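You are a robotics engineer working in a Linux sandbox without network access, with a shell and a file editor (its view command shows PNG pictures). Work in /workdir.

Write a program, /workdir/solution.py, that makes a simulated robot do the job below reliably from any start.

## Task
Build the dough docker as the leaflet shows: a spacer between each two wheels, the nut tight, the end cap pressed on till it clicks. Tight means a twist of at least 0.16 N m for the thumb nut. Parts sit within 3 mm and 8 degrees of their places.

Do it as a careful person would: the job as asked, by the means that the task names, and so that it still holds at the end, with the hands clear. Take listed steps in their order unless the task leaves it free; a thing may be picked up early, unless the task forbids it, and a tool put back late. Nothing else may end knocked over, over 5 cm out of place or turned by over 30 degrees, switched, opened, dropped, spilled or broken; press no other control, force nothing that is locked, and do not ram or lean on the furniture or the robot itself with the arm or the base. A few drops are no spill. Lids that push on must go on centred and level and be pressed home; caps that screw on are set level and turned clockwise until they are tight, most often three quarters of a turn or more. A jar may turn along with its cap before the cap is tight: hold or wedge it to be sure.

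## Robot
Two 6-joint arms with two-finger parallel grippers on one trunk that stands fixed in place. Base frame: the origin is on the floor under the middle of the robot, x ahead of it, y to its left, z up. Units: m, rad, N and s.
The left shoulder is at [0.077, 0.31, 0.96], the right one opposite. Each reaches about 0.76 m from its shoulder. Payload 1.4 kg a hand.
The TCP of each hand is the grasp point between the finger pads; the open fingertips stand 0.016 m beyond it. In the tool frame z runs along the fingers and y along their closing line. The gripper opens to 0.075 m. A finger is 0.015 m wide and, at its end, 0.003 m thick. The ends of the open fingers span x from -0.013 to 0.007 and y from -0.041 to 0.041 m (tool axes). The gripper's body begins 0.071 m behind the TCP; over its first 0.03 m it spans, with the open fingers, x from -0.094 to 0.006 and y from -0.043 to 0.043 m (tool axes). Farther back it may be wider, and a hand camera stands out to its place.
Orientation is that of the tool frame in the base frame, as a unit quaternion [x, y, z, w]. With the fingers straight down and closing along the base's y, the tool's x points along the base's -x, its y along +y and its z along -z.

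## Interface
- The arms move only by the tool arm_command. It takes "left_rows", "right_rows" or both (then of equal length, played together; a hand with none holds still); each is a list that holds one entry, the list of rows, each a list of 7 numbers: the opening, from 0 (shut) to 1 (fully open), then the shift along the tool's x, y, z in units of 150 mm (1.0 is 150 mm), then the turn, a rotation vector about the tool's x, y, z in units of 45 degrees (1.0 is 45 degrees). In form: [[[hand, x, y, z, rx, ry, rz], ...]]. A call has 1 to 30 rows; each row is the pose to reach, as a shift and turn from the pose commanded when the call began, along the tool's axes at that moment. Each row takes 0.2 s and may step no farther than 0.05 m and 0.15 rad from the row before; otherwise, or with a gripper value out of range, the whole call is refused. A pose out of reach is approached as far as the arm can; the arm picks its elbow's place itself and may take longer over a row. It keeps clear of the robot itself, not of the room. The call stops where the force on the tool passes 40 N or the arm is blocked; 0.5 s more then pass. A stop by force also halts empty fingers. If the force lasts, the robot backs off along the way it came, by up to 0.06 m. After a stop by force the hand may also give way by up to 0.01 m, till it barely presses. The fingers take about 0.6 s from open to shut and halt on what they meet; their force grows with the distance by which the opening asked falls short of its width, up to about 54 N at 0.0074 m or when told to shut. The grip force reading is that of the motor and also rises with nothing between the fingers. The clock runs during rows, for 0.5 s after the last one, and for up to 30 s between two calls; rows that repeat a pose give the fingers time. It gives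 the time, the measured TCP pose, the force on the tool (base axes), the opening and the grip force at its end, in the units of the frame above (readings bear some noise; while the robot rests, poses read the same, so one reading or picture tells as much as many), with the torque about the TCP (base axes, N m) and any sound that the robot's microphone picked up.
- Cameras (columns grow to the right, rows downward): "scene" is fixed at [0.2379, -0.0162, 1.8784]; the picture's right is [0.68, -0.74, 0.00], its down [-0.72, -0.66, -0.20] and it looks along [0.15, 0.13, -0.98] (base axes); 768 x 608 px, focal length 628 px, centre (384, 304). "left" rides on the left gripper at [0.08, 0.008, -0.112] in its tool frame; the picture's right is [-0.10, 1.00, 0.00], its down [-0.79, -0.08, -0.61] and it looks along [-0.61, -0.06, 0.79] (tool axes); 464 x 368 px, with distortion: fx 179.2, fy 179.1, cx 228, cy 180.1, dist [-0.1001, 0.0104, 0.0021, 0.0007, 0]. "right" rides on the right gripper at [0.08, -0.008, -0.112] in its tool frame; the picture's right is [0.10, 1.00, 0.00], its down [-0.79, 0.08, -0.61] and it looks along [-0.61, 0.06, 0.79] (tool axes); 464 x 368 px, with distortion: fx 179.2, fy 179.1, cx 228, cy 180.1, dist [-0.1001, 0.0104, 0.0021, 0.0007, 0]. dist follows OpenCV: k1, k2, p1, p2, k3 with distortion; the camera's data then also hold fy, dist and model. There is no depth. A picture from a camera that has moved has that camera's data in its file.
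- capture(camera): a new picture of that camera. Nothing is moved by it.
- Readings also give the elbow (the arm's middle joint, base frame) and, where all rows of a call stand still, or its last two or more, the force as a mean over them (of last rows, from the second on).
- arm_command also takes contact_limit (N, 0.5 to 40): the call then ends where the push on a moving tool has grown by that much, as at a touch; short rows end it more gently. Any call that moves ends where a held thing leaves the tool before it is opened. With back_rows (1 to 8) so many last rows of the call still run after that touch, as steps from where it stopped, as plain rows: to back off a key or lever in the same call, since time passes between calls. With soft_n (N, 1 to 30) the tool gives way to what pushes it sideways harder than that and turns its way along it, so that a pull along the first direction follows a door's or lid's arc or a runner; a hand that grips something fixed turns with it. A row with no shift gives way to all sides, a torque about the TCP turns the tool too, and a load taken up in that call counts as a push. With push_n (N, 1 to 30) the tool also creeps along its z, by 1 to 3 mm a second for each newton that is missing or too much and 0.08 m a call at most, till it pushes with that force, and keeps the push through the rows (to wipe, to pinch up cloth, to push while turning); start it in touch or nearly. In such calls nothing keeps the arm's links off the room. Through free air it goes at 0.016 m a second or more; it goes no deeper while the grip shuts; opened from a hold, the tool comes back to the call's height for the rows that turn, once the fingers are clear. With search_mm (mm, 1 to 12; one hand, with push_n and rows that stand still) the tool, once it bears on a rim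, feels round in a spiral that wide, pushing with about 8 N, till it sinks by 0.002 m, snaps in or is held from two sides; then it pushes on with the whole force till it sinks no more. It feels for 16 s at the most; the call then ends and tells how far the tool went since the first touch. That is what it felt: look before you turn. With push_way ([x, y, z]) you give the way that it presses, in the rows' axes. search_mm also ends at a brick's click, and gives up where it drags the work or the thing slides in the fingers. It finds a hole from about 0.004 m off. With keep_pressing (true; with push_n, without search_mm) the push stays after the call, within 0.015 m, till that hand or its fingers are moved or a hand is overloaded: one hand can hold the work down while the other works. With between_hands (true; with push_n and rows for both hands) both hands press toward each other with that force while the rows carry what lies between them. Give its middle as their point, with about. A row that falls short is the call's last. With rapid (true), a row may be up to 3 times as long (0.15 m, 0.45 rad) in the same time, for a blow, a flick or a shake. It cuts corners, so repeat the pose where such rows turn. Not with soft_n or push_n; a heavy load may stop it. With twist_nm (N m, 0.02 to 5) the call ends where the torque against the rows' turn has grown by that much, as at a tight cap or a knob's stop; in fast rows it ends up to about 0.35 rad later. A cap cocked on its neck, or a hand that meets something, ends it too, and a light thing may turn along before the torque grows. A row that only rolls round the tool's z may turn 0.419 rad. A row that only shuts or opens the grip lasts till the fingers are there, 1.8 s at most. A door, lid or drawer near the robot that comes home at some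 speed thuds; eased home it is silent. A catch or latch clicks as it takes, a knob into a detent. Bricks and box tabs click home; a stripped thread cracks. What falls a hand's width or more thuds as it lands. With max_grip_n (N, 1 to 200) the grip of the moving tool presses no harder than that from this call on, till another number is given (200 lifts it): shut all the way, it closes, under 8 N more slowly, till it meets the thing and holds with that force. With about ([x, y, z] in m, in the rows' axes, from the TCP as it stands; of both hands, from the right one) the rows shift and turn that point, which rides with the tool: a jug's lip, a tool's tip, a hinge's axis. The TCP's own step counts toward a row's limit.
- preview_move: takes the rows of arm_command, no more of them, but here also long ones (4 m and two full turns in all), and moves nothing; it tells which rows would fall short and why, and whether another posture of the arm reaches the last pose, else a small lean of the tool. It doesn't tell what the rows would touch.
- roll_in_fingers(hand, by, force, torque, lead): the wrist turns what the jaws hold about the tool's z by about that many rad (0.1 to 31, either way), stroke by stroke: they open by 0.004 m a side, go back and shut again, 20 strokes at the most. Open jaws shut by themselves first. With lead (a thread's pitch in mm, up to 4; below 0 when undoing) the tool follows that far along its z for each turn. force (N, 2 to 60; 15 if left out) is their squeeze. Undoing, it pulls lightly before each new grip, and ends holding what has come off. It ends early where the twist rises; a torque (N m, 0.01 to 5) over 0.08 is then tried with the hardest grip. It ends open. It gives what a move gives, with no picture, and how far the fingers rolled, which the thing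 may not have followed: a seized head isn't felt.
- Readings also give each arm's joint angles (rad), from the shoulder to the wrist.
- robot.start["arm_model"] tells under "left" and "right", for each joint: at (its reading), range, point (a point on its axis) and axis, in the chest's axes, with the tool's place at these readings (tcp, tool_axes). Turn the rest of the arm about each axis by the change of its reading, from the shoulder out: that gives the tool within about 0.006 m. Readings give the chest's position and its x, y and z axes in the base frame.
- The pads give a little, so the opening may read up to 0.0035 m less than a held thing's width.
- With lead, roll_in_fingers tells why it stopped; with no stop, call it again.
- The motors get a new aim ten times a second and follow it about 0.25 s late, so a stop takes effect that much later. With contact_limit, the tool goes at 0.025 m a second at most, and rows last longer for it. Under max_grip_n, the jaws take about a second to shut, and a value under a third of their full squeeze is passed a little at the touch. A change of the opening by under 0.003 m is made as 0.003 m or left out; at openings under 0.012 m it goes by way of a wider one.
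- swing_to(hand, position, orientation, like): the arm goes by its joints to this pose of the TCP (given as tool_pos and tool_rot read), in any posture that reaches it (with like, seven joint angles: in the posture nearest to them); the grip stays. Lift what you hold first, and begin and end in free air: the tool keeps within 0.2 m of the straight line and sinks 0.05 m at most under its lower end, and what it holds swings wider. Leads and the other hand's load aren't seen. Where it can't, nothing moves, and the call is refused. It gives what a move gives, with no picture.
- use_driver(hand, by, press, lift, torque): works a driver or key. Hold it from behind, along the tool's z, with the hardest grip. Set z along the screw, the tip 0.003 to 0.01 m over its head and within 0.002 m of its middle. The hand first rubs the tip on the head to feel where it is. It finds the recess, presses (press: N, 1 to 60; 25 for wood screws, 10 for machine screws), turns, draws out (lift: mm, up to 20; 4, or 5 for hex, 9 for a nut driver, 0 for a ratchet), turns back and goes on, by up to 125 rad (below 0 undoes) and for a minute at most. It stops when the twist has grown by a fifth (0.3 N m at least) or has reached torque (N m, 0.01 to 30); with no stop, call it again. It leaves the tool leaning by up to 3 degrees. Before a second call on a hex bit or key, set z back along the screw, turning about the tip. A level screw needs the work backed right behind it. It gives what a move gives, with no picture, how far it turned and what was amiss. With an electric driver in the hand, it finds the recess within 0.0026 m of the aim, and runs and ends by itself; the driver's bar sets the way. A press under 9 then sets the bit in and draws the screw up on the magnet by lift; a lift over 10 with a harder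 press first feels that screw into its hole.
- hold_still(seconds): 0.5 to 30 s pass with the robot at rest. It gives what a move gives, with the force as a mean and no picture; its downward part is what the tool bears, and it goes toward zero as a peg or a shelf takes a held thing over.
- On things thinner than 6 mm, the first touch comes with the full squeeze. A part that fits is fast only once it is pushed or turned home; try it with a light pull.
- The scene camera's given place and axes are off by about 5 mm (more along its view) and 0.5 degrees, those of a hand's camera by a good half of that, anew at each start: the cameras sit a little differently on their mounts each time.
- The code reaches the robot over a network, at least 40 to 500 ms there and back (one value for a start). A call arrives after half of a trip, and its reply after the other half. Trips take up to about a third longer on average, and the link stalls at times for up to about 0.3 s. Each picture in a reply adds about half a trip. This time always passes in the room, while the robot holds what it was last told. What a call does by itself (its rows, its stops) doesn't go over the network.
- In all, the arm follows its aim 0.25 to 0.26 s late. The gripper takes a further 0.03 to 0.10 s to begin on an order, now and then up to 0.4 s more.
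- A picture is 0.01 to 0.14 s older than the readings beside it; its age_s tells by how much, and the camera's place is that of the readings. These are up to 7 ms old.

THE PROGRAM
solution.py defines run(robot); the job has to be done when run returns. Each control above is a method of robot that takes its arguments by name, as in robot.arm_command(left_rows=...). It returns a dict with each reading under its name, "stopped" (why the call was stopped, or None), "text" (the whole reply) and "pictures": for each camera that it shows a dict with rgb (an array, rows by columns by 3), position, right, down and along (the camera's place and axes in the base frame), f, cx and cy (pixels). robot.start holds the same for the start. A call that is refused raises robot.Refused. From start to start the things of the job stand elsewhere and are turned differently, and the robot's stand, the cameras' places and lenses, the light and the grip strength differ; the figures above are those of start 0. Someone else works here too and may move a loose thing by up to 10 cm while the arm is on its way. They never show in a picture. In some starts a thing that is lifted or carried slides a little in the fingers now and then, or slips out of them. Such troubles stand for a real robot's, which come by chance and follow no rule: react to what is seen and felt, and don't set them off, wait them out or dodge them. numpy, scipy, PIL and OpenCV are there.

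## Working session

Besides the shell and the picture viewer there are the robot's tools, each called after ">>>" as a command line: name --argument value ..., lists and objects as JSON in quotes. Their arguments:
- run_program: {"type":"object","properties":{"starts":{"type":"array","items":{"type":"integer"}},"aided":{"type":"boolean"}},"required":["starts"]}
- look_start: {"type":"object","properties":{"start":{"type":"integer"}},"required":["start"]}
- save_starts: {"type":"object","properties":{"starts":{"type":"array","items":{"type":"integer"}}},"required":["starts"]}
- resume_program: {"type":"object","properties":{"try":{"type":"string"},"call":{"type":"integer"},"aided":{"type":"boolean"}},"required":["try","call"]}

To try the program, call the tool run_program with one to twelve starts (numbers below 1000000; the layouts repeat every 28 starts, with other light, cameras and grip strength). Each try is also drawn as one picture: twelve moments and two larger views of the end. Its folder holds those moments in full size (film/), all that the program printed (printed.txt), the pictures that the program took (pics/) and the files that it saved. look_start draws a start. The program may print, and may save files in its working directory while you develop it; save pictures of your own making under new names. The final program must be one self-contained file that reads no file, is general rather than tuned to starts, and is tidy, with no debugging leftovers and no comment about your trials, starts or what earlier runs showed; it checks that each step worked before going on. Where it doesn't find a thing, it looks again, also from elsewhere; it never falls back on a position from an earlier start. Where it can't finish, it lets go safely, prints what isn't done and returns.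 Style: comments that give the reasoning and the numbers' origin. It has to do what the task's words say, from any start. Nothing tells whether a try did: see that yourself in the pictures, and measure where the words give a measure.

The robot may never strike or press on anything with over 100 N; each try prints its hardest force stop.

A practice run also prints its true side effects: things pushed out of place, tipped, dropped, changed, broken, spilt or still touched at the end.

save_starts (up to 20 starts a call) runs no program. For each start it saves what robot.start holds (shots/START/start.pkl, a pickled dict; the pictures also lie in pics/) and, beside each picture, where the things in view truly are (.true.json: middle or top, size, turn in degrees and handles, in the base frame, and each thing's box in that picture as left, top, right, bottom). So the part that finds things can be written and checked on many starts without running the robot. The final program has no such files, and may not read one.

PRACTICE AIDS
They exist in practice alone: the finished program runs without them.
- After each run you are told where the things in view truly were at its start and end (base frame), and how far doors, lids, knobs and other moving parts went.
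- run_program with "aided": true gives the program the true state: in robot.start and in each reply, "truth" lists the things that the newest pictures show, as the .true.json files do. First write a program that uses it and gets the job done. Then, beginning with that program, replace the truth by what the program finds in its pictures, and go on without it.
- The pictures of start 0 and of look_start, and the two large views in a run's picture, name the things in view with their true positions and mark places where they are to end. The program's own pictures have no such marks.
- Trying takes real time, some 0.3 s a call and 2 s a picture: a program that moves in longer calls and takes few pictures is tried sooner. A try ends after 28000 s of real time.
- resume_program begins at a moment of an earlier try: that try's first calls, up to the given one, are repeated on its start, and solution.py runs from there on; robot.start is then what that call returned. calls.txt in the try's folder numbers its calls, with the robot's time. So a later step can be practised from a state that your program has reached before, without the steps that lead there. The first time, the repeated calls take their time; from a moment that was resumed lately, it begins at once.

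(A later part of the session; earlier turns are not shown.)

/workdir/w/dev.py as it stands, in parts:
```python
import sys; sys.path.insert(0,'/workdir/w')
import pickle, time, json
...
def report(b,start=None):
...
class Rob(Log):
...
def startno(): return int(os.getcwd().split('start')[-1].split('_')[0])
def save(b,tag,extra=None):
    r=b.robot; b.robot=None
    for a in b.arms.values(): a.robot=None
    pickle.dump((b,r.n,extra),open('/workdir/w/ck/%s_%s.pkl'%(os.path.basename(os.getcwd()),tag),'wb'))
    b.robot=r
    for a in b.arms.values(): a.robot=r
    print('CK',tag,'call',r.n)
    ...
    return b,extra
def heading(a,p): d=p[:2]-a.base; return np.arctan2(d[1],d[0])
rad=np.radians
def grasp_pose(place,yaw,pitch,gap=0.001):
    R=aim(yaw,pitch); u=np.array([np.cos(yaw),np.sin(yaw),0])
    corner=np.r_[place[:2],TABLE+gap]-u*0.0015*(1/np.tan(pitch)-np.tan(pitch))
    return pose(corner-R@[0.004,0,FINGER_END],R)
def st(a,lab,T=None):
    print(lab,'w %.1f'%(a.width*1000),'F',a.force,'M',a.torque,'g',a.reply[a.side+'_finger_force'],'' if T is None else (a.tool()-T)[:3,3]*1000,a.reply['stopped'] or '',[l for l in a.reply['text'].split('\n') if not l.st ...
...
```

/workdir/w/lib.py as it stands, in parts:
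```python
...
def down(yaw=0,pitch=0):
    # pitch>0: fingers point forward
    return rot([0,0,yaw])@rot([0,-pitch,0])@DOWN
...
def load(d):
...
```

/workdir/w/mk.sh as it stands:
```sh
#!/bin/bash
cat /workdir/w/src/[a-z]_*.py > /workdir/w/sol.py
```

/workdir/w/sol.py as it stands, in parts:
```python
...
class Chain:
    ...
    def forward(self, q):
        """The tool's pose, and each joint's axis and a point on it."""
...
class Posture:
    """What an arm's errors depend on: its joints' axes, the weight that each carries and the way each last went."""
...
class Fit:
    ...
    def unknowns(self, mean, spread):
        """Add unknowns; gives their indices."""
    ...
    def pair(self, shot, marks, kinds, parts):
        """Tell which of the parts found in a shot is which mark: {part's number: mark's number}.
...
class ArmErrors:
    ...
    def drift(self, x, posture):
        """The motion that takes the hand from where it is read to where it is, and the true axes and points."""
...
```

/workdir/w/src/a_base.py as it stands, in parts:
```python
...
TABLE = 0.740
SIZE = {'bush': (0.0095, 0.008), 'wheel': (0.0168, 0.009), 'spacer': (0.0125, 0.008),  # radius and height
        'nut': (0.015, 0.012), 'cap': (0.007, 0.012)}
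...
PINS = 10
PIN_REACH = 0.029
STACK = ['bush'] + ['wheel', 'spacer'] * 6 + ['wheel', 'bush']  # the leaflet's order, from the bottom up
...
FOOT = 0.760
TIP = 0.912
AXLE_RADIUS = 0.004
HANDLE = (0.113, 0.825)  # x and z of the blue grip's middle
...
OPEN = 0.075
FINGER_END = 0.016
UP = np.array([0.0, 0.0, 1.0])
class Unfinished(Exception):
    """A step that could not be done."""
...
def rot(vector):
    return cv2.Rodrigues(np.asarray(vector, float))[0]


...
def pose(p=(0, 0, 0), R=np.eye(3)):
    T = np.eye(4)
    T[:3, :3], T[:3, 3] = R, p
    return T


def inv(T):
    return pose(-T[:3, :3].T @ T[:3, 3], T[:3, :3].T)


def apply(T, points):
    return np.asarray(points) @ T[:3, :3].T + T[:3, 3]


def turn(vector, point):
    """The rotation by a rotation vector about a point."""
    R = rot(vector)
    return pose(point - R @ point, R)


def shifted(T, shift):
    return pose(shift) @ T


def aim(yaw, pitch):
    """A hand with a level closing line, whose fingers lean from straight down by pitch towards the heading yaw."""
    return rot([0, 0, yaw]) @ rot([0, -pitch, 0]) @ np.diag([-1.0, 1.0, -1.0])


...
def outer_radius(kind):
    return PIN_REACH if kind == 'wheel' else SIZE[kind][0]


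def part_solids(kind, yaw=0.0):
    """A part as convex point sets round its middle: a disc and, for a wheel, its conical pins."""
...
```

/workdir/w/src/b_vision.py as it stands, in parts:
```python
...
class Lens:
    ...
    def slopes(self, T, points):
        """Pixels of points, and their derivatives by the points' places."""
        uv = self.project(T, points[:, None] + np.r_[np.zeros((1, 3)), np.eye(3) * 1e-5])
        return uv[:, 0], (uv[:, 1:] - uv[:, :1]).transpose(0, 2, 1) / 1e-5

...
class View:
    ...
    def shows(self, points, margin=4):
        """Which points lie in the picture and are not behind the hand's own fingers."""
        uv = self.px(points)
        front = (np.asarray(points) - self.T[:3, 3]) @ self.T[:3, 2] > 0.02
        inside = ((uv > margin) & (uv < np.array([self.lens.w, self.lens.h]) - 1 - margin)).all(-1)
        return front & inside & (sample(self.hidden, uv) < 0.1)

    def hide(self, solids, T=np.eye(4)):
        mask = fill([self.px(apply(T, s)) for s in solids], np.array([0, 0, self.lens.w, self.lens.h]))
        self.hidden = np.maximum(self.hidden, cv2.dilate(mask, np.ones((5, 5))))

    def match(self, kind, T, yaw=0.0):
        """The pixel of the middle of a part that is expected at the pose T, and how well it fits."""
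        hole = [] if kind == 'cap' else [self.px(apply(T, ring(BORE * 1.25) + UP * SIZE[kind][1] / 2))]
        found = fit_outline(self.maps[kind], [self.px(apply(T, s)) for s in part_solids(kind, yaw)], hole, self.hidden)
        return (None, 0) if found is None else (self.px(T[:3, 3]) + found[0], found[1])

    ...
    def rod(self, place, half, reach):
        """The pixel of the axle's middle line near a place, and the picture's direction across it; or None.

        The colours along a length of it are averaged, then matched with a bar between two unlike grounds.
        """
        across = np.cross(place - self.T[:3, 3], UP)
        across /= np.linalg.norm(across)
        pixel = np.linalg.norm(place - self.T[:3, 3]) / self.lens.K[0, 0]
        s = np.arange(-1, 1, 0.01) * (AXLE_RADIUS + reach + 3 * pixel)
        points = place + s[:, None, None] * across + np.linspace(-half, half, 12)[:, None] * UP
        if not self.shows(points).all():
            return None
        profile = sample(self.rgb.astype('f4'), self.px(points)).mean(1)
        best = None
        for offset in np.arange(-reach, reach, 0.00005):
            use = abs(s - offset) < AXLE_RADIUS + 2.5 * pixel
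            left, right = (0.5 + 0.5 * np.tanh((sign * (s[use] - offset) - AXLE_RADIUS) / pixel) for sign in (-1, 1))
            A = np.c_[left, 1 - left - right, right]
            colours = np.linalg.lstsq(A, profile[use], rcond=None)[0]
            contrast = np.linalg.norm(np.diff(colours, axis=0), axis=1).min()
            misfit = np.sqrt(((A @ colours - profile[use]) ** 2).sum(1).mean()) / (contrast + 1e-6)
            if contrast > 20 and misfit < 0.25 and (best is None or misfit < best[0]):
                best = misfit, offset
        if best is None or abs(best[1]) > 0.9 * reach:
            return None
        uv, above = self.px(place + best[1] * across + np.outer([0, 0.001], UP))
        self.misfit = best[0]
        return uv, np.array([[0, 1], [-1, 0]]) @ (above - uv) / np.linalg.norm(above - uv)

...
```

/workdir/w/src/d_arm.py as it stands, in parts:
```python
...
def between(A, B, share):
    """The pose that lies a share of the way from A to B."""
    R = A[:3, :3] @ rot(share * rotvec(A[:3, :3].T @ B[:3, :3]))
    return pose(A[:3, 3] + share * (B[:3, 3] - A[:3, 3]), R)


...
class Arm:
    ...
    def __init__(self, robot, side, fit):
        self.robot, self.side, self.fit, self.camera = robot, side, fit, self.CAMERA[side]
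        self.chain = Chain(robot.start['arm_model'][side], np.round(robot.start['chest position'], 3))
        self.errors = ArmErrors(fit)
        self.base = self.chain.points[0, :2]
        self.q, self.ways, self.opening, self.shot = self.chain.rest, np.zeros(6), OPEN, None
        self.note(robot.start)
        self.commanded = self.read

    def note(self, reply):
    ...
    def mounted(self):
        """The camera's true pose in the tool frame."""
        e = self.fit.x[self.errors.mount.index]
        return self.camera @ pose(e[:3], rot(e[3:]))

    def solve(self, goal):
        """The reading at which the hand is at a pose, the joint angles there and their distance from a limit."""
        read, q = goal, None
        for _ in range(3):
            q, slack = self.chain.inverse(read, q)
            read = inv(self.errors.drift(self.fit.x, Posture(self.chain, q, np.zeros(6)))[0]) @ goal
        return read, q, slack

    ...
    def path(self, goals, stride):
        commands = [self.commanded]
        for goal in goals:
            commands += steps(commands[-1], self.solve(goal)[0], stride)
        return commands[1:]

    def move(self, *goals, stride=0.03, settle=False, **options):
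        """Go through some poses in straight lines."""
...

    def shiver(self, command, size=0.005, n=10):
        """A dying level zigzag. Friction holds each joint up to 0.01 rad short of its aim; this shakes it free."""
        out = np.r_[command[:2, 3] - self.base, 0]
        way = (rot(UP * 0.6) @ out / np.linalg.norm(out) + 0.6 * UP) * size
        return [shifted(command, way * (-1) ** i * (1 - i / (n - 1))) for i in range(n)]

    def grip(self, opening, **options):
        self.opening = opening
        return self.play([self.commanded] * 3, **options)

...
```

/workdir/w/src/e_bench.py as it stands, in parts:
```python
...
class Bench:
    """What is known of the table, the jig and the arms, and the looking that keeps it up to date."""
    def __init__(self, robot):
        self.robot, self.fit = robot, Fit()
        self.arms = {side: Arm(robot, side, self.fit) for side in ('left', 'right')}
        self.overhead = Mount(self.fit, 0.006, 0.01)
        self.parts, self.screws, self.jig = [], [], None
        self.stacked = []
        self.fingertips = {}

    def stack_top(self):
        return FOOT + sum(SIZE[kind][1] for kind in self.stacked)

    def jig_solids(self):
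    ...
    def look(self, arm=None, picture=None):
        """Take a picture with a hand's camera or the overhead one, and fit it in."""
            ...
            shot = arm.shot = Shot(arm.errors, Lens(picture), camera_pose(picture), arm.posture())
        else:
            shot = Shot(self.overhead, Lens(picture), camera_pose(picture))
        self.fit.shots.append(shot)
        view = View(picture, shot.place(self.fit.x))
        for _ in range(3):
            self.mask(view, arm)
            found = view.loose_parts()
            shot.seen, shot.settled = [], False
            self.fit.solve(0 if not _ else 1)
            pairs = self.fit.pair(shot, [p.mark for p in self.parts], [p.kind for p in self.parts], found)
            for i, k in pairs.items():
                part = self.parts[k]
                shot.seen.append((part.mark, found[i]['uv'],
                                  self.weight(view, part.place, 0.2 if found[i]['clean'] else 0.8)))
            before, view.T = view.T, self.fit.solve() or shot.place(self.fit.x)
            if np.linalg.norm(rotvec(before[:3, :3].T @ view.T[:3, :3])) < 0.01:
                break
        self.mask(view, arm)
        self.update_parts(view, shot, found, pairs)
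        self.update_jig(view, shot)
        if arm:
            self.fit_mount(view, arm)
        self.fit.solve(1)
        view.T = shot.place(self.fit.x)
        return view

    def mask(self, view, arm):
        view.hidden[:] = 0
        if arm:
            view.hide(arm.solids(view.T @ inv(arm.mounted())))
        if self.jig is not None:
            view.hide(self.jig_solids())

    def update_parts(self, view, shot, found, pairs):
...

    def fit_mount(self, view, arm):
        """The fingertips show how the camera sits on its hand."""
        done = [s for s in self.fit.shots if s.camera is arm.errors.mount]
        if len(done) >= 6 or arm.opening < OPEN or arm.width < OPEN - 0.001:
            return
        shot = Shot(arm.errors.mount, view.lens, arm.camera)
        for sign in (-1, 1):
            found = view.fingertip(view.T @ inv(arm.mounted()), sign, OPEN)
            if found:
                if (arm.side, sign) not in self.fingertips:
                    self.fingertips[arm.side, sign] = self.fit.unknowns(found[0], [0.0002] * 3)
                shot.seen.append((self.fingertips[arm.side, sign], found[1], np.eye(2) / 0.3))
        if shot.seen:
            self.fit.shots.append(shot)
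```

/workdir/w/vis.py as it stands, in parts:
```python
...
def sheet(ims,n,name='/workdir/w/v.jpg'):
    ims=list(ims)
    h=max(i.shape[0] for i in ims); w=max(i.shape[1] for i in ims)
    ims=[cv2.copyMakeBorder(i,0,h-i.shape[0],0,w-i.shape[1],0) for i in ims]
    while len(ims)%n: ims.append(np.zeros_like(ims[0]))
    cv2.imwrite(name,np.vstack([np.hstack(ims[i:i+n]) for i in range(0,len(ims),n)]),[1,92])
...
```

```bash
cd /workdir/w; python3 - <<'E'
s=open('src/a_base.py').read()
s=s.replace("TIP = 0.912\n","TIP = 0.9125\nTHREAD = 0.888  # where the thread ends and the plain shaft begins\n")
open('src/a_base.py','w').write(s)

s=open('src/d_arm.py').read()
s=s.replace('''    def shiver(self''','''    def trim(self, share=1.0):
        """Count the next rows from where the hand is, not from its aim, which it misses by some millimetres."""
        read = inv(self.errors.drift(self.fit.x, Posture(self.chain, self.q, np.zeros(6)))[0]) @ self.tool()
        self.commanded = between(self.commanded, read, share)

    def heading(self, place):
        return np.arctan2(*(place[:2] - self.base)[::-1])

    def shiver(self''')
open('src/d_arm.py','w').write(s)

s=open('src/e_bench.py').read()
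s=s.replace("self.parts, self.screws, self.jig = [], [], None","self.parts, self.screws, self.jig, self.axle_marks = [], [], None, {}")
s=s.replace('''    def stack_top(self):''','''    def axle(self, z):
        """The point of the axle's middle line at a height."""
        if not self.axle_marks:
            return apply(self.jig, UP * z)
        return np.r_[self.fit.x[next(iter(self.axle_marks.values()))][:2], z]

    def stack_top(self):''')
s=s.replace('''        if arm:
            self.fit_mount(view, arm)
''','''        if arm:
            self.update_axle(view, shot, arm)
            self.fit_mount(view, arm)
''')
s=s.replace('''    def fit_mount(self''','''    def update_axle(self, view, shot, arm):
        """The frame lies loose in its jig, so the axle itself is measured, on its bare shaft, from close by."""
        if self.jig is None or arm.on_axle or np.linalg.norm(self.axle(TIP) - view.T[:3, 3]) > 0.23:
            return
        self.mask(view, arm, jig=False)
        sight = view.T[:3, 3] - self.axle(THREAD)
        lowest = self.stack_top() + 0.008 + PIN_REACH * sight[2] / np.linalg.norm(sight[:2])
        for z in (0.84, 0.858, 0.876):
            found = view.rod(self.axle(z), 0.008, 0.004) if z > lowest else None
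            if found:
                if not self.axle_marks:
                    xy = self.fit.unknowns(self.axle(z)[:2], [0.02, 0.02])
                    self.axle_marks = {h: np.r_[xy, self.fit.unknowns([h], [1e-5])] for h in (0.84, 0.858, 0.876)}
                shot.seen.append((self.axle_marks[z], found[0], np.array([found[1] / 0.7, [0, 0]])))

    def age_axle(self):
        """A touch may have shifted the frame within its play: older sightings of the axle count less."""
        for shot in self.fit.shots:
            for mark, _, weight in shot.seen:
                if any(mark is m for m in self.axle_marks.values()):
                    weight *= 0.8

    def fit_mount(self''')
s=s.replace('''    def mask(self, view, arm):
        view.hidden[:] = 0
        if arm:
            view.hide(arm.solids(view.T @ inv(arm.mounted())))
        if self.jig is not None:
            view.hide(self.jig_solids())
''','''    def mask(self, view, arm, jig=True, held=True):
        """Mark what the hands, the parts in them and the jig hide."""
        view.hidden[:] = 0
        for other in self.arms.values():
            tool = view.T @ inv(arm.mounted()) if other is arm else other.tool()
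            solids = other.solids(tool)
            if other.held and (held or other is not arm):
                solids += [apply(tool @ other.held.pose, s) for s in part_solids(other.held.kind)]
            view.hide([s for s in solids if other is arm or view.shows(s, -60).all()])
        if jig and self.jig is not None:
            view.hide(self.jig_solids())
''')
s=s.replace('''            shot.seen, shot.settled = [], False
            self.fit.solve(0 if not _ else 1)
''','''            shot.seen, shot.settled = [], False
''')
s=s.replace('''        for _ in range(3):
            self.mask(view, arm)''','''        for again in range(3):
            self.mask(view, arm)''').replace('''            pairs = self.fit.pair(''','''            self.fit.solve(1 if again else 0)
            pairs = self.fit.pair(''').replace('''            before, view.T = view.T, self.fit.solve() or shot.place(self.fit.x)
''','''            self.fit.solve(2 if len(self.fit.shots) < 30 else 1)
            before, view.T = view.T, shot.place(self.fit.x)
''')
open('src/e_bench.py','w').write(s)
s=open('src/d_arm.py').read()
s=s.replace('''        self.note(robot.start)
''','''        self.held, self.on_axle = None, False
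        self.note(robot.start)
''')
open('src/d_arm.py','w').write(s)
s=open('src/b_vision.py').read()
s=s.replace("        self.misfit = best[0]\n","")
open('src/b_vision.py','w').write(s)
E
cat > src/f_plan.py <<'E'
# ---------------------------------------------------------------------------------------------------- planning

# What stands round the work, in the jig's frame: x from, x to, y from, y to, top.
FIXTURES = np.array([
    (-0.031, 0.164, -0.036, 0.036, 0.751), (-0.024, 0.06, -0.022, 0.022, 0.762),  # the plate and its blocks
    (0.036, 0.17, -0.014, 0.014, 0.84), (0.105, 0.162, -0.024, 0.024, 0.835),  # the handle and its rest
    *[(0.185 + 0.02 * i, 0.6, -0.05, 0.8, TABLE + 0.05 * (i + 1)) for i in range(7)],  # the leaning leaflets
    (0.28, 0.5, -0.28, -0.09, 0.775), (0.1, 0.5, 0.43, 0.8, 0.785),  # the tins, the cakes
    (-0.3, 0.6, -1.0, -0.29, 0.875)])  # the counter
CARRY = 0.955  # the TCP's height on the way: a held part then passes the axle's tip by 0.02 m


def hand_spheres(width):
    """The hand with its camera as spheres in the tool frame: x, y, z, radius."""
    finger = [(0.003, 0.015, 0.003), (-0.005, 0.015, 0.003), (0.003, 0.007, 0.004), (-0.013, 0.007, 0.003),
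              (0.003, -0.003, 0.006), (-0.024, -0.003, 0.004), (0, -0.017, 0.009), (-0.02, -0.017, 0.007),
              (-0.04, -0.017, 0.005), *[(x, z, t) for x in (-0.005, -0.025, -0.045, -0.065) for z, t in
                                        ((-0.036, 0.017), (-0.052, 0.026))], (-0.085, -0.052, 0.02)]
    spheres = [(x, sign * (width + t) / 2, z, t / 2) for x, z, t in finger for sign in (-1, 1)]
    spheres += [(x, y, -0.08, 0.02) for x in (-0.078, -0.055, -0.033, -0.01) for y in (-0.036, -0.012, 0.012, 0.036)]
    spheres += [(-0.044, 0, z, 0.035) for z in (-0.11, -0.135, -0.16)]
    return np.array(spheres + [(x, 0, -0.122, 0.012) for x in (0, 0.02, 0.04, 0.06)] + [(0.085, 0, -0.12, 0.019)])


def grasp_pose(place, yaw, pitch):
    """The hand round a part on the table: the fingers' lowest corner just clear of the top, and the part's axis in
    the middle of the pads as they are 3 mm above that corner."""
    R = aim(yaw, pitch)
    ahead = min(0.0015 * (1 / np.tan(pitch) - np.tan(pitch)), 0.004)
    corner = np.r_[place[:2], TABLE + 0.0003] - ahead * rot(UP * yaw)[:, 0]
    return pose(corner - R @ [0.004, 0, FINGER_END], R)


def ready_width(kind):
    return 2 * outer_radius(kind) + (0.008 if kind == 'wheel' else 0.011)


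class Planner:
    """Chooses poses and ways that the arms can reach and that keep them clear of everything else."""

    def __init__(self, bench):
        self.bench = bench

    def room(self, spheres, skip=None, axle=True):
        """The least distance of some spheres from the fixtures, the parts, the axle and the robot's beam."""
        bench, (points, radii) = self.bench, (spheres[:, :3], spheres[:, 3])
        x, y, z = apply(inv(bench.jig), points).T[..., None]
        x0, x1, y0, y1, top = FIXTURES.T
        outside = [np.stack([np.maximum(x0 - x, x - x1), np.maximum(y0 - y, y - y1), z - top], -1)]
        posts = [(*p.place[:2], outer_radius(p.kind), TABLE + SIZE[p.kind][1]) for p in bench.parts if p is not skip]
        posts += [(*arm.base, 0.0, 0.0) for arm in bench.arms.values()]
        if axle:
            posts += [(*bench.axle(0)[:2], AXLE_RADIUS + 0.004, TIP),
                      (*bench.axle(0)[:2], PIN_REACH, bench.stack_top())]
        posts = np.array(posts)
        sideways = np.linalg.norm(points[:, None, :2] - posts[:, :2], axis=-1) - posts[:, 2]
        outside.append(np.stack([sideways, np.minimum(sideways, 0), z - posts[:, 3]], -1))
        outside = np.concatenate(outside, 1)
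        distance = np.linalg.norm(np.maximum(outside, 0), axis=-1) + np.minimum(outside.max(-1), 0)
        return (distance.min(1) - radii).min()

    def hand_room(self, T, width, **options):
        spheres = hand_spheres(width)
        return self.room(np.c_[apply(T, spheres[:, :3]), spheres[:, 3]], **options)

    def slack(self, arm, T):
        """How far the joints are from their limits at a pose; below 0 if the forearm would meet something."""
        _, q, slack = arm.solve(T)
        if slack > 0:
            p = arm.chain.forward(q)[2]
            links = np.vstack([np.linspace(p[i], p[i + 1], 4) for i in (2, 3, 4)])
            if self.room(np.c_[links, np.full(len(links), 0.04)]) < 0.005:
                return -1.0
        return slack

    def at_axle(self, arm, pitch, lowest):
        """The heading in which a hand of this pitch best works at the axle, down to a height; or None."""
        for swing in np.radians([0, -15, 15, -30, 30]):
            yaw = arm.heading(self.bench.axle(0)) + swing
            poses = [shifted(grasp_pose(self.bench.axle(0), yaw, pitch), UP * (z - TABLE))
                     for z in (TIP + 0.03, lowest)]
            if self.hand_room(poses[1], 0.05, axle=False) > 0.004 and all(self.slack(arm, T) > 0.08 for T in poses):
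                return yaw
        return None

    def snap(self, part, yaw):
        """For a wheel, the nearest heading that puts each finger between two pins."""
        if part.kind != 'wheel':
            return yaw
        step = 2 * np.pi / PINS
        return yaw + (part.yaw + step / 2 - np.pi / 2 - yaw + step / 2) % step - step / 2

    def grasp(self, parts, arms, avoid=()):
        """The best (part, arm, yaw, pitch, yaw at the axle) to take one of some parts with, or None.

        Fingers that point straight down reach only 0.45 m; 30 degrees of pitch reach 0.62 m, and at 50 degrees, with
        0.70 m, the camera is down at the table. A part stays level only if the pitch stays, so it must suit the axle
        too. The cost grows with odd postures, nearness to other things and nearness to the joints' limits.
        """
        options, works = [], {}
        for part in parts:
            for arm in arms:
                far = np.linalg.norm(part.place[:2] - arm.base)
                swings = range(-108, 109, 36) if part.kind == 'wheel' else range(-108, 109, 12)
                for pitch in (10, 20, 25, 30, 35, 40, 44, 47, 50):
                    if far > 0.51 + 0.004 * pitch:
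                        continue
                    for swing in swings:
                        yaw = self.snap(part, arm.heading(part.place) + np.radians(swing))
                        cost = ((pitch - 30) / 15) ** 2 + ((yaw - arm.heading(part.place)) / 0.8) ** 2 + far
                        cost += sum(a is arm and np.linalg.norm(p - part.place) < 0.02 and abs(y - yaw) < 0.3
                                    for a, p, y in avoid) * 2
                        options.append((cost, part, arm, yaw, np.radians(pitch)))
        best, plan = np.inf, None
        for cost, part, arm, yaw, pitch in sorted(options, key=lambda option: option[0]):
            if cost > best:
                break
            T = grasp_pose(part.place, yaw, pitch)
            room = self.hand_room(T, ready_width(part.kind), skip=part)
            cost += 6 * max(0, 1 - room / 0.007) ** 2
            if room < -0.001 or cost > best:
                continue
            if (arm, pitch) not in works:
                works[arm, pitch] = self.at_axle(arm, pitch, max(self.bench.stack_top(), 0.835))
            if works[arm, pitch] is None:
                continue
            slack = min(self.slack(arm, T), self.slack(arm, shifted(T, UP * 0.03)))
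            cost += 3 * max(0, 1 - slack / 0.35) ** 2
            if slack > 0.04 and cost < best:
                best, plan = cost, (part, arm, yaw, pitch, works[arm, pitch])
        return plan

    def above(self, arm, T):
        """A pose at carrying height from which the hand can come down to T in a straight line."""
        if T[2, 3] > CARRY - 0.025:
            return shifted(T, UP * max(0, CARRY - T[2, 3]))
        out = rot(UP * arm.heading(T[:3, 3]))[:, 0]
        best = None
        for shift in (0, -0.03, 0.04, -0.06, 0.08, 0.12):
            top = shifted(T, UP * (CARRY - T[2, 3]) + shift * out)
            way = [between(T, top, share) for share in (0.25, 0.5, 0.75, 1)]
            merit = min(min(self.slack(arm, P) / 0.1, self.hand_room(P, OPEN, axle=not arm.on_axle) / 0.008)
                        for P in way)
            if best is None or merit > best[0]:
                best = merit, top
            if merit > 1:
                break
        return best[1]

    def route(self, arm, goal):
        """Up, across and down. The way across bends round the arm's base, as the joints like it."""
        first, last = self.above(arm, arm.tool()), self.above(arm, goal)
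        swing = arm.heading(last[:3, 3]) - arm.heading(first[:3, 3])
        base = np.r_[arm.base, 0]
        straight = turn(-UP * swing, base) @ last
        n = 1 + int(abs(swing) / 0.2)
        return [turn(UP * swing * i / n, base) @ between(first, straight, i / n) for i in range(n + 1)] + [goal]


E
cat > src/g_job.py <<'E'
# ----------------------------------------------------------------------------------------------------- the job

class Held:
    """A part in a hand: its pose in the tool frame, and the grasp that took it."""

    def __init__(self, kind, pose_in_tool, taken_at, width):
        self.kind, self.pose, self.taken_at, self.width = kind, pose_in_tool, taken_at, width


class Job:
    def __init__(self, robot):
        self.bench = Bench(robot)
        self.planner = Planner(self.bench)
        self.arms, self.busy = list(self.bench.arms.values()), None

    def travel(self, arm, goal, **options):
        """Take a hand to a pose, after the other one has made room."""
        if self.busy not in (None, arm):
            self.park(self.busy)
        self.busy = arm
        stopped = arm.move(*self.planner.route(arm, goal), stride=0.03 if arm.held else 0.04, **options)
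        if stopped:
            log('travel stopped', stopped, arm.reply['text'])
        return stopped

    def park(self, arm):
        side = np.sign(arm.base[1])
        rest = pose([*(arm.base + [0.25, side * 0.17]), 1.0], aim(side * 0.6, 0.25))
        arm.move(*self.planner.route(arm, rest), stride=0.04)
        self.busy = None

    def survey(self):
        """Find the jig, then look at the table and the axle with each hand from the postures it will work in."""
        bench = self.bench
        bench.look(picture=bench.robot.start['pictures']['scene'])
        if bench.jig is None:
            raise Unfinished('the jig was not found')
        for arm in self.arms:
            self.park(arm)
        bench.look()
        self.arms = [arm for arm in self.arms if np.linalg.norm(bench.axle(0)[:2] - arm.base) < 0.64]
        for arm in self.arms:
            side = np.sign(arm.base[1])
            # Short of the axle (m), over its tip (m), pitch, the hand's swing and the arm's swing outwards (degrees).
            for back, over, pitch, swing, out in ((0.2, 0.09, 15, 0, 0), (0.12, 0.06, 15, 30, 22),
                                                  (0.1, 0.05, 25, -30, 22), (0.02, 0.05, 35, -30, 0),
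                                                  (0.02, 0.045, 35, 30, 0), (0.03, 0.045, 25, 0, 0)):
                ahead = rot(UP * (arm.heading(bench.axle(0)) + side * np.radians(out)))[:, 0]
                far = max(np.linalg.norm(bench.axle(0)[:2] - arm.base) - back, 0.3)
                place = np.r_[arm.base, TIP + over] + far * ahead
                for more in (0, 10, 20):
                    T = pose(place, aim(arm.heading(place) + np.radians(swing), np.radians(pitch + more)))
                    if self.planner.slack(arm, T) > 0.1 and self.planner.hand_room(T, OPEN) > 0.015:
                        self.travel(arm, T)
                        bench.look(arm)
                        break

    def follow(self, part):
        """The part as it is known now: itself, or the like one that has newly been seen close to its place."""
        near = [p for p in self.bench.parts if p.kind == part.kind and np.linalg.norm(p.place - part.place) < 0.006]
        return near[0] if near else None

    def see_held(self, arm, view, spread):
        """Refine the held part's place by its picture. spread is how unsure it is ahead, sideways and in height."""
        held, tool = arm.held, arm.tool()
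        self.bench.mask(view, arm, jig=False, held=False)
        T = tool @ held.pose
        uv, score = view.match(held.kind, T)
        if score < 0.6:
            log('held unseen', score)
            return None
        expected, slope = view.lens.slopes(view.T, T[None, :3, 3])
        level = rot(UP * np.arctan2(-tool[0, 1], tool[1, 1])) * spread
        A = slope[0] @ level
        shift = level @ A.T @ np.linalg.solve(A @ A.T + 0.3 ** 2 * np.eye(2), uv - expected[0])
        held.pose = inv(tool) @ shifted(T, shift)
        log('held px', uv - expected[0], 'score %.2f' % score)
        return np.linalg.norm(uv - expected[0])

    def pick(self, plan):
        """Take a part from the table; tells whether it is in the hand."""
        bench, (part, arm, yaw, pitch, _) = self.bench, plan
        arm.opening = ready_width(part.kind)
        if self.travel(arm, shifted(grasp_pose(part.place, yaw, pitch), UP * 0.03)):
            return False
        for height in (0.012, 0):
            sightings = part.sightings
            bench.look(arm)
            part = self.follow(part)
            if part is None:
                return False
            if height == 0:
                arm.trim()
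            yaw = self.planner.snap(part, yaw)
            goal = shifted(grasp_pose(part.place, yaw, pitch), UP * height)
            arm.move(goal, stride=0.01 if height else 0.004, settle=height > 0)
        arm.grip(0, max_grip_n=GRIP)
        bench.parts.remove(part)
        arm.held = Held(part.kind, inv(arm.tool()) @ pose(part.place), goal, arm.width)
        view = bench.look(arm)
        log('grasp off', (arm.tool() - goal)[:3, 3] * 1000, 'width %.1f' % (arm.width * 1000))
        arm.held.pose = inv(arm.tool()) @ pose(part.place, rot(UP * part.yaw))
        arm.held.pose[1, 3] = 0
        self.see_held(arm, view, [0.0006, 0.001, 0.0003])
        arm.move(shifted(goal, UP * 0.03), stride=0.01)
        return True

    def over_axle(self, arm, yaw, z, ahead=0.0):
        """The hand's pose that has the held part level and centred on the axle, with its underside at a height."""
        held = arm.held.pose
        R = held[:3, :3].T
        R = rot(UP * (yaw - np.arctan2(-R[0, 1], R[1, 1]))) @ R
        middle = self.bench.axle(z + SIZE[arm.held.kind][1] / 2) + ahead * rot(UP * yaw)[:, 0]
        return pose(middle - R @ held[:3, 3], R)

    def hover(self, arm, yaw, ahead):
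        """Bring the held part to rest just over the tip."""
        for _ in range(3):
            view = self.bench.look(arm)
            self.see_held(arm, view, [0.0001, 0.0005, 0.0002])
            goal = self.over_axle(arm, yaw, TIP + 0.007, ahead)
            off = (arm.tool() - goal)[:3, 3]
            log('hover off', off @ rot(UP * yaw) * 1000)
            arm.trim()
            if np.linalg.norm(off[:2]) < 0.0008:
                break
            arm.move(goal, settle=True)

    def thread_on(self, arm, yaw, depth):
        """Set the held part down on the tip until it sinks on; tells whether it did."""
        self.travel(arm, self.over_axle(arm, yaw, TIP + 0.007), settle=True)
        for ahead in (0, -0.0015, 0.0015, -0.003, 0.003):
            if ahead:
                arm.move(self.over_axle(arm, yaw, TIP + 0.007, ahead), stride=0.008, settle=True)
            self.hover(arm, yaw, ahead)
            goal = self.over_axle(arm, yaw, TIP - depth, ahead)
            arm.move(goal, stride=0.003)
            short = (arm.tool() - goal)[2, 3]
            log('peck', ahead, (arm.tool() - goal)[:3, 3] @ rot(UP * yaw) * 1000)
            self.bench.age_axle()
            if short < depth - 0.005:
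                arm.on_axle = True
                return True
        return False

    def add(self, kind):
        """Put the next part on the stack."""
        bench = self.bench
        plan = self.planner.grasp([p for p in bench.parts if p.kind == kind], self.arms)
        part, arm, _, pitch, yaw = plan
        log('---', kind, arm.side, part.place, np.degrees([plan[2], pitch, yaw]))
        if not self.pick(plan) or not self.thread_on(arm, yaw, 0.011):
            raise Unfinished('could not')
        # The tip may come up between the fingers as far as their roots; the part slides down the rest by itself.
        low = max(bench.stack_top() + 0.004, TIP - 0.062 / np.cos(pitch) - SIZE[kind][1] / 2)
        goal = self.over_axle(arm, yaw, low)
        arm.move(goal, stride=0.008)
        log('low', (arm.tool() - goal)[:3, 3] @ rot(UP * yaw) * 1000)
        arm.grip(arm.width + 0.012)
        log([l for l in arm.reply['text'].split('\n') if not l.startswith(('left', 'right', 'chest', 't:'))])
        arm.held = None
        bench.stacked.append(kind)
        arm.move(shifted(goal, UP * (TIP + 0.03 - low)), stride=0.02)
        arm.on_axle = False
        bench.look(arm)


GRIP = 30


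def log(*a):
    print(*a)
E
./mk.sh
python3 - <<'E'
s=open('/workdir/w/dev.py').read()
a=s.index('def save(b'); b=s.index('def heading')
s=s[:a]+'''def attach(j,r):
    j.bench.robot=r
    for a in j.bench.arms.values(): a.robot=r
def save(j,tag,extra=None):
    r=j.bench.robot; attach(j,None)
    pickle.dump((j,r.n,extra),open('/workdir/w/ck/%s_%s.pkl'%(os.path.basename(os.getcwd()),tag),'wb'))
    attach(j,r); print('CK',tag,'call',r.n)
def restore(robot,name):
    j,n,extra=pickle.load(open('/workdir/w/ck/%s.pkl'%name,'rb')); attach(j,Rob(robot,n))
    return j,extra
'''+s[b:]
a=s.index('def grasp_pose'); b=s.index('def st(')
s=s[:a]+s[b:]
open('/workdir/w/dev.py','w').write(s)
E
cat > ../solution.py <<'E'
import sys; sys.path.insert(0,'/workdir/w')
from dev import *
def run(robot):
    j=Job(Rob(robot)); j.survey(); report(j.bench,startno()); save(j,'survey')
    for i,kind in enumerate(STACK):
        j.add(kind); save(j,'s%d'%i); print('cpu',time.process_time())
    report(j.bench)
E
```

```text
(no output)
```

>>> run_program --starts '[0]'

```text
start 0: the program crashed; ended at 307 s after 155 calls; force stops 0; side effects: docker wheel3 is still touched; picture: runs/011_start0/film.png
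truly, at the start (base frame, m): brass bush middle [0.339, -0.032, 0.744], turned -137.0 degrees; pin wheel middle [0.634, 0.134, 0.744], turned -91.0 degrees; blue spacer middle [0.531, -0.176, 0.744], turned -79.0 degrees; pin wheel middle [0.55, 0.184, 0.744], turned -46.0 degrees; blue spacer middle [0.462, -0.049, 0.744], turned 0.0 degrees; pin wheel middle [0.55, 0.094, 0.744], turned -24.0 degrees; blue spacer middle [0.51, -0.095, 0.744], turned -166.0 degrees; pin wheel middle [0.507, 0.28, 0.744], turned -24.0 degrees; blue spacer middle [0.414, -0.036, 0.744], turned 158.0 degrees; pin wheel middle [0.465, 0.119, 0.744], turned 20.0 degrees; blue spacer middle [0.419, -0.237, 0.744], turned 42.0 degrees; pin wheel middle [0.388, 0.205, 0.744], turned 67.0 degrees; blue spacer middle [0.469, -0.217, 0.744], turned 69.0 degrees; pin wheel middle [0.358, 0.078, 0.744], turned 65.0 degrees; brass bush middle [0.477, 0.021, 0.744], turned -34.0 degrees; thumb nut middle [0.7, -0.095, 0.746], turned 125.0 degrees
truly, at the end (base frame, m): pin wheel middle [0.634, 0.134, 0.744], turned -91.0 degrees; blue spacer middle [0.531, -0.176, 0.744], turned -79.0 degrees; pin wheel middle [0.55, 0.184, 0.744], turned -46.0 degrees; blue spacer middle [0.462, -0.049, 0.744], turned 0.0 degrees; pin wheel middle [0.55, 0.094, 0.744], turned -24.0 degrees; blue spacer middle [0.51, -0.095, 0.744], turned -166.0 degrees; pin wheel middle [0.507, 0.28, 0.744], turned -24.0 degrees; blue spacer middle [0.524, -0.002, 0.8], turned 137.0 degrees; pin wheel middle [0.529, -0.007, 0.917], turned 3.0 degrees; blue spacer middle [0.419, -0.237, 0.744], turned 42.0 degrees; pin wheel middle [0.523, -0.002, 0.792], turned 24.0 degrees; pin wheel middle [0.524, -0.002, 0.775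], turned 76.0 degrees; brass bush middle [0.477, 0.021, 0.744], turned -34.0 degrees; thumb nut middle [0.7, -0.095, 0.746], turned 125.0 degrees; red end cap middle [0.629, -0.138, 0.747], turned -134.0 degrees; docker frame middle [0.601, -0.001, 0.832], turned -89.0 degrees
  1.04] score 0.72
hover off [0.32 0.14 1.53]
peck -0.0015 [0.83 0.83 1.37]
low [0.58 1.29 5.54]
[]
CK s1 call 66
cpu 5.724805037
--- spacer right [ 0.48 -0.22  0.74] [11.53 30.   32.85]
grasp off [ 0.05 -0.64  0.23] width 23.2
held px [ 1.34 -0.6 ] score 0.86
held px [ 0.24 -0.54] score 0.82
hover off [-0.41  0.77 -2.79]
held px [ 0.01 -0.18] score 0.83
hover off [ 0.06  0.59 -1.05]
peck 0 [-1.33  0.38 -2.06]
low [0.43 0.44 5.32]
[]
CK s2 call 84
cpu 6.970120899
--- wheel left [0.39 0.21 0.74] [ -5.01  30.   -32.56]
grasp off [ 4.9  -1.64  3.65] width 31.2
held px [-0.58  0.74] score 0.95
held px [0.55 0.95] score 0.77
hover off [-0.8   1.84 -0.42]
held px [-0.37  0.94] score 0.69
hover off [-0.48 -0.98  0.14]
held px [0.21 0.53] score 0.71
hover off [ 0.35 -0.86  0.08]
peck 0 [ 4.78 -0.2  11.89]
held px [-0.11  0.28] score 0.72
hover off [ 0.57 -0.1   0.04]
peck -0.0015 [ 0.72  0.28 -1.48]
low [ 4.09 -1.51 51.5 ]
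[]
CK s3 call 108
cpu 8.840962984
--- spacer right [ 0.42 -0.03  0.74] [36.56 30.   32.9 ]
grasp off [ 0.1  -1.55  0.01] width 23.2
held px [ 2.1  -0.93] score 0.73
held px [-0.27 -0.47] score 0.80
hover off [-0.87  0.6  -1.59]
held px [ 0.01 -0.25] score 0.80
hover off [ 0.06  0.6  -0.64]
peck 0 [-0.11 -0.44 -1.2 ]
low [ 0.87 -0.47  5.05]
[]
CK s4 call 126
cpu 10.58976461
--- wheel left [0.47 0.12 0.74] [-15.83  30.   -32.61]
grasp off [ 4.89 -1.81  3.79] width 31.5
held px [-0.55  1.13] score 0.96
held px [0.67 0.85] score 0.77
hover off [-0.83  0.24 -3.18]
held px [-0.1   0.74] score 0.73
hover off [-0.8  -0.42 -1.22]
held px [-0.36  0.85] score 0.70
hover off [ 0.93 -1.23  3.18]
peck 0 [ 4.66 -0.3  11.67]
held px [0.27 0.39] score 0.72
hover off [-0.09 -0.12 -0.76]
peck -0.0015 [ 5.03 -0.11 11.8 ]
held px [0.12 0.2 ] score 0.72
hover off [ 0.11 -0.07 -1.31]
peck 0.0015 [ 5.16 -0.27 11.9 ]
held px [-0.16  0.23] score 0.71
hover off [-0.12 -0.24  0.76]
peck -0.003 [ 3.46  0.01 11.61]
held px [0.09 0.06] score 0.73
hover off [ 0.09  0.37 -1.13]
peck 0.003 [ 3.68 -0.05 11.91]
Traceback (most recent call last):
  File "solution.py", line 6, in run
    j.add(kind); save(j,'s%d'%i); print('cpu',time.process_time())
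    ~~~~~^^^^^^
  File "/workdir/w/sol.py", line 1212, in add
    raise Unfinished('could not')
sol.Unfinished: could not
```

```bash
cd /workdir; head -70 runs/011_start0/printed.txt
```

```text
left off [-0.53  0.22 -0.23 -1.25 -0.77  1.07] sag [ 0.    0.03 -0.01  0.07  0.23 -0.  ] dir [-0.11  0.03  0.02 -0.   -0.09 -0.04] bt [-0.8   2.1  -2.01] br [ 0.32 -0.82  0.13] mt [-2.49 -1.2   2.88] mr [-0.09 -0.05 -0.11]
right off [ 0.13  0.4  -0.23 -1.38 -0.03  0.58] sag [ 0.    0.03 -0.    0.05  0.49 -0.  ] dir [-0.04 -0.02 -0.01 -0.    0.04 -0.01] bt [-0.35  0.1  -0.9 ] br [-0.32 -0.73  0.03] mt [ 3.68 -0.79  1.43] mr [0.11 0.04 0.04]
parts {'bush': 2, 'wheel': 7, 'spacer': 6, 'nut': 1, 'cap': 1} unknowns 140
jig [527.06   2.36] 0.25869785178737636 [array([-20.58, -28.24, 751.06]), array([-20.2 ,  28.13, 750.81]), array([152.6 , -29.32, 751.  ]), array([152.97,  29.44, 751.  ])]
truth-est mean [-6.84 -2.85 -0.22] sd [0.63 0.56 0.25]
CK survey call 28
--- bush right [ 0.35 -0.03  0.74] [43.38 30.   32.88]
grasp off [ 1.56 -0.03  0.15] width 17.9
held px [ 1.39 -0.68] score 0.97
held px [-0.52 -0.36] score 0.88
hover off [-1.28  1.04 -2.97]
held px [-0.   -0.08] score 0.88
hover off [ 0.43 -0.58  0.56]
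peck 0 [-0.83  0.78  0.54]
low [-0.06  0.75  5.87]
[]
CK s0 call 45
cpu 4.198567286
--- wheel left [0.36 0.08 0.74] [-42.7   30.   -32.56]
grasp off [ 3.9  -2.32  3.56] width 31.5
held px [-1.24  0.  ] score 0.96
held px [0.86 1.05] score 0.71
hover off [-1.43 -2.06 -1.84]
held px [0.38 0.31] score 0.78
hover off [-0.33 -0.   -1.74]
peck 0 [ 5.61 -0.29 11.74]
held px [-0.47  1.04] score 0.72
hover off [0.32 0.14 1.53]
peck -0.0015 [0.83 0.83 1.37]
low [0.58 1.29 5.54]
[]
CK s1 call 66
cpu 5.724805037
--- spacer right [ 0.48 -0.22  0.74] [11.53 30.   32.85]
grasp off [ 0.05 -0.64  0.23] width 23.2
held px [ 1.34 -0.6 ] score 0.86
held px [ 0.24 -0.54] score 0.82
hover off [-0.41  0.77 -2.79]
held px [ 0.01 -0.18] score 0.83
hover off [ 0.06  0.59 -1.05]
peck 0 [-1.33  0.38 -2.06]
low [0.43 0.44 5.32]
[]
CK s2 call 84
cpu 6.970120899
--- wheel left [0.39 0.21 0.74] [ -5.01  30.   -32.56]
grasp off [ 4.9  -1.64  3.65] width 31.2
held px [-0.58  0.74] score 0.95
held px [0.55 0.95] score 0.77
hover off [-0.8   1.84 -0.42]
held px [-0.37  0.94] score 0.69
hover off [-0.48 -0.98  0.14]
held px [0.21 0.53] score 0.71
hover off [ 0.35 -0.86  0.08]
peck 0 [ 4.78 -0.2  11.89]
held px [-0.11  0.28] score 0.72
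hover off [ 0.57 -0.1   0.04]
peck -0.0015 [ 0.72  0.28 -1.48]
low [ 4.09 -1.51 51.5 ]
[]
CK s3 call 108
cpu 8.840962984
--- spacer right [ 0.42 -0.03  0.74] [36.56 30.   32.9 ]
grasp off [ 0.1  -1.55  0.01] width 23.2
held px [ 2.1  -0.93] score 0.73
held px [-0.27 -0.47] score 0.80
hover off [-0.87  0.6  -1.59]
held px [ 0.01 -0.25] score 0.80
hover off [ 0.06  0.6  -0.64]
peck 0 [-0.11 -0.44 -1.2 ]
```

```bash
cd /workdir; ls runs/011_start0/pics | grep png | tail -22 | tr '\n' ' '; cat > w/cr.py <<'E'
import sys,glob,cv2,numpy as np
from vis import sheet
# cr.py run x0,y0,x1,y1 scale cols calls...
run=sys.argv[1]; b=list(map(int,sys.argv[2].split(','))); S=float(sys.argv[3]); n=int(sys.argv[4]); ims=[]
fs=sorted(glob.glob(f'/workdir/runs/{run}*/pics/*.png'))
for c in sys.argv[5:]:
    lo,hi=(list(map(int,c.split('-')))*2)[:2]
    for f in fs:
        k=int(f.split('/')[-1].split('_')[0])
        if lo<=k<=hi:
            im=cv2.imread(f)
            im=cv2.resize(im[b[1]:b[3],b[0]:b[2]],None,fx=S,fy=S,interpolation=cv2.INTER_CUBIC) if 'scene' not in f else cv2.resize(im,None,fx=S*(b[2]-b[0])/768,fy=S*(b[2]-b[0])/768)
            cv2.putText(im,f.split('/')[-1][:-4],(3,14),0,0.5,(0,0,255),1); ims.append(im)
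sheet(ims,n)
E
cd w; python3 cr.py 011 165,110,295,200 3.6 4 127-146 97-108
```

```text
116_left.png 120_left.png 122_left.png 124_left.png 129_left.png 135_left.png 139_right.png 141_right.png 144_right.png 148_right.png 150_right.png 155_right.png 159_left.png 161_left.png 164_left.png 168_left.png 170_left.png 172_left.png 177_left.png 180_left.png 184_left.png 187_left.png 
```

View /workdir/w/v.jpg

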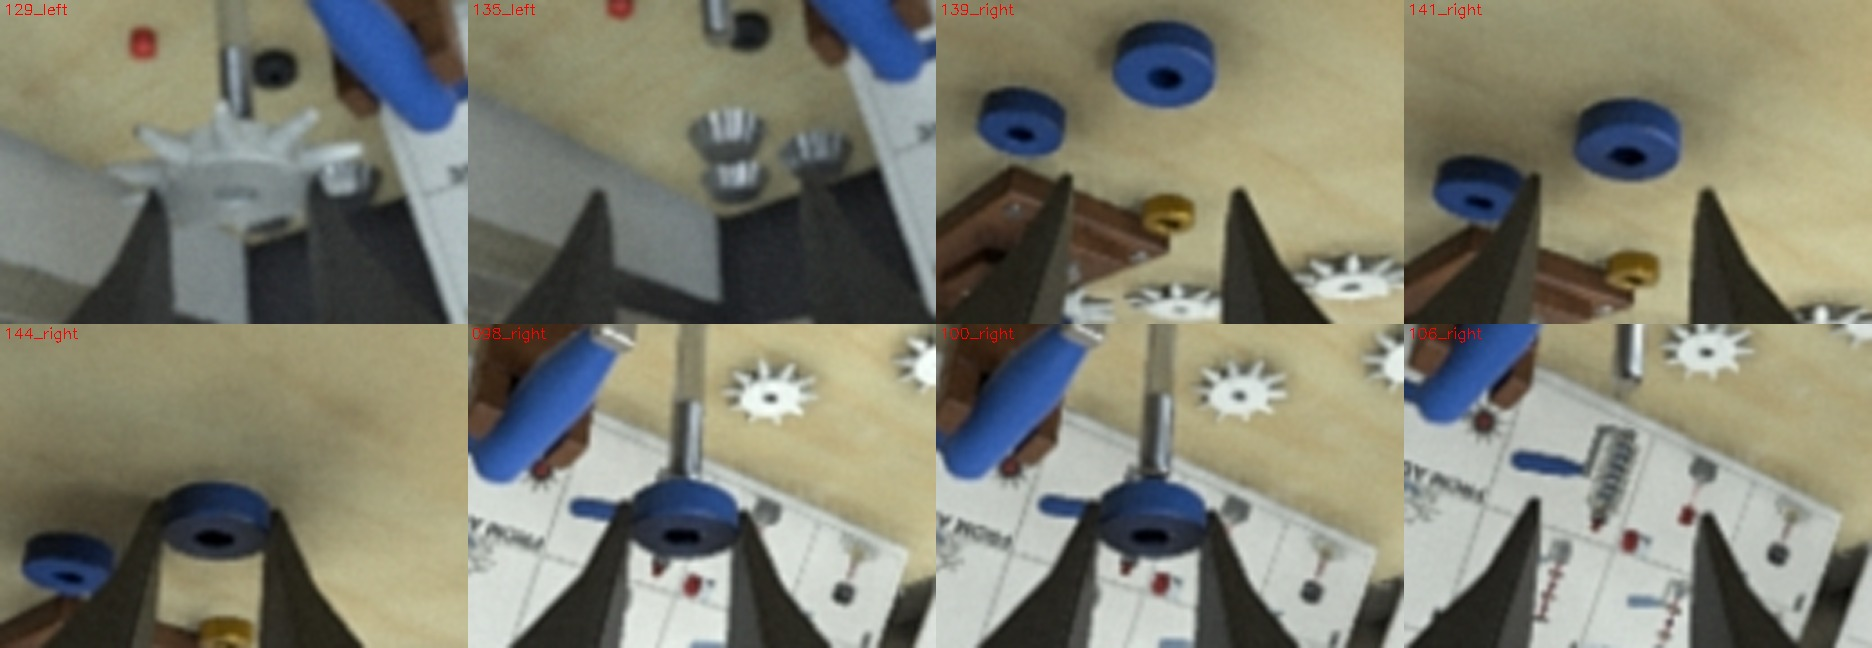

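```bash
cd /workdir; tail -3 runs/011_start0/calls.txt; sed -n 28,48p runs/011_start0/calls.txt | tr '\n' ';'; cd w;  python3 cr.py 011 165,110,295,200 3.6 4 159-187
```

```text
153 304.2 s arm_command
154 304.4 s capture
155 306.7 s arm_command
28 47.8 s capture;29 51.0 s arm_command;30 51.3 s capture;31 54.6 s arm_command;32 54.8 s capture;33 56.6 s arm_command;34 58.5 s arm_command;35 58.7 s capture;36 60.3 s arm_command;37 65.8 s arm_command;38 66.0 s capture;39 69.2 s arm_command;40 69.4 s capture;41 71.8 s arm_command;42 74.4 s arm_command;43 76.7 s arm_command;44 78.6 s arm_command;45 78.9 s capture;46 83.7 s arm_command;47 88.6 s arm_command;48 88.8 s capture;
```

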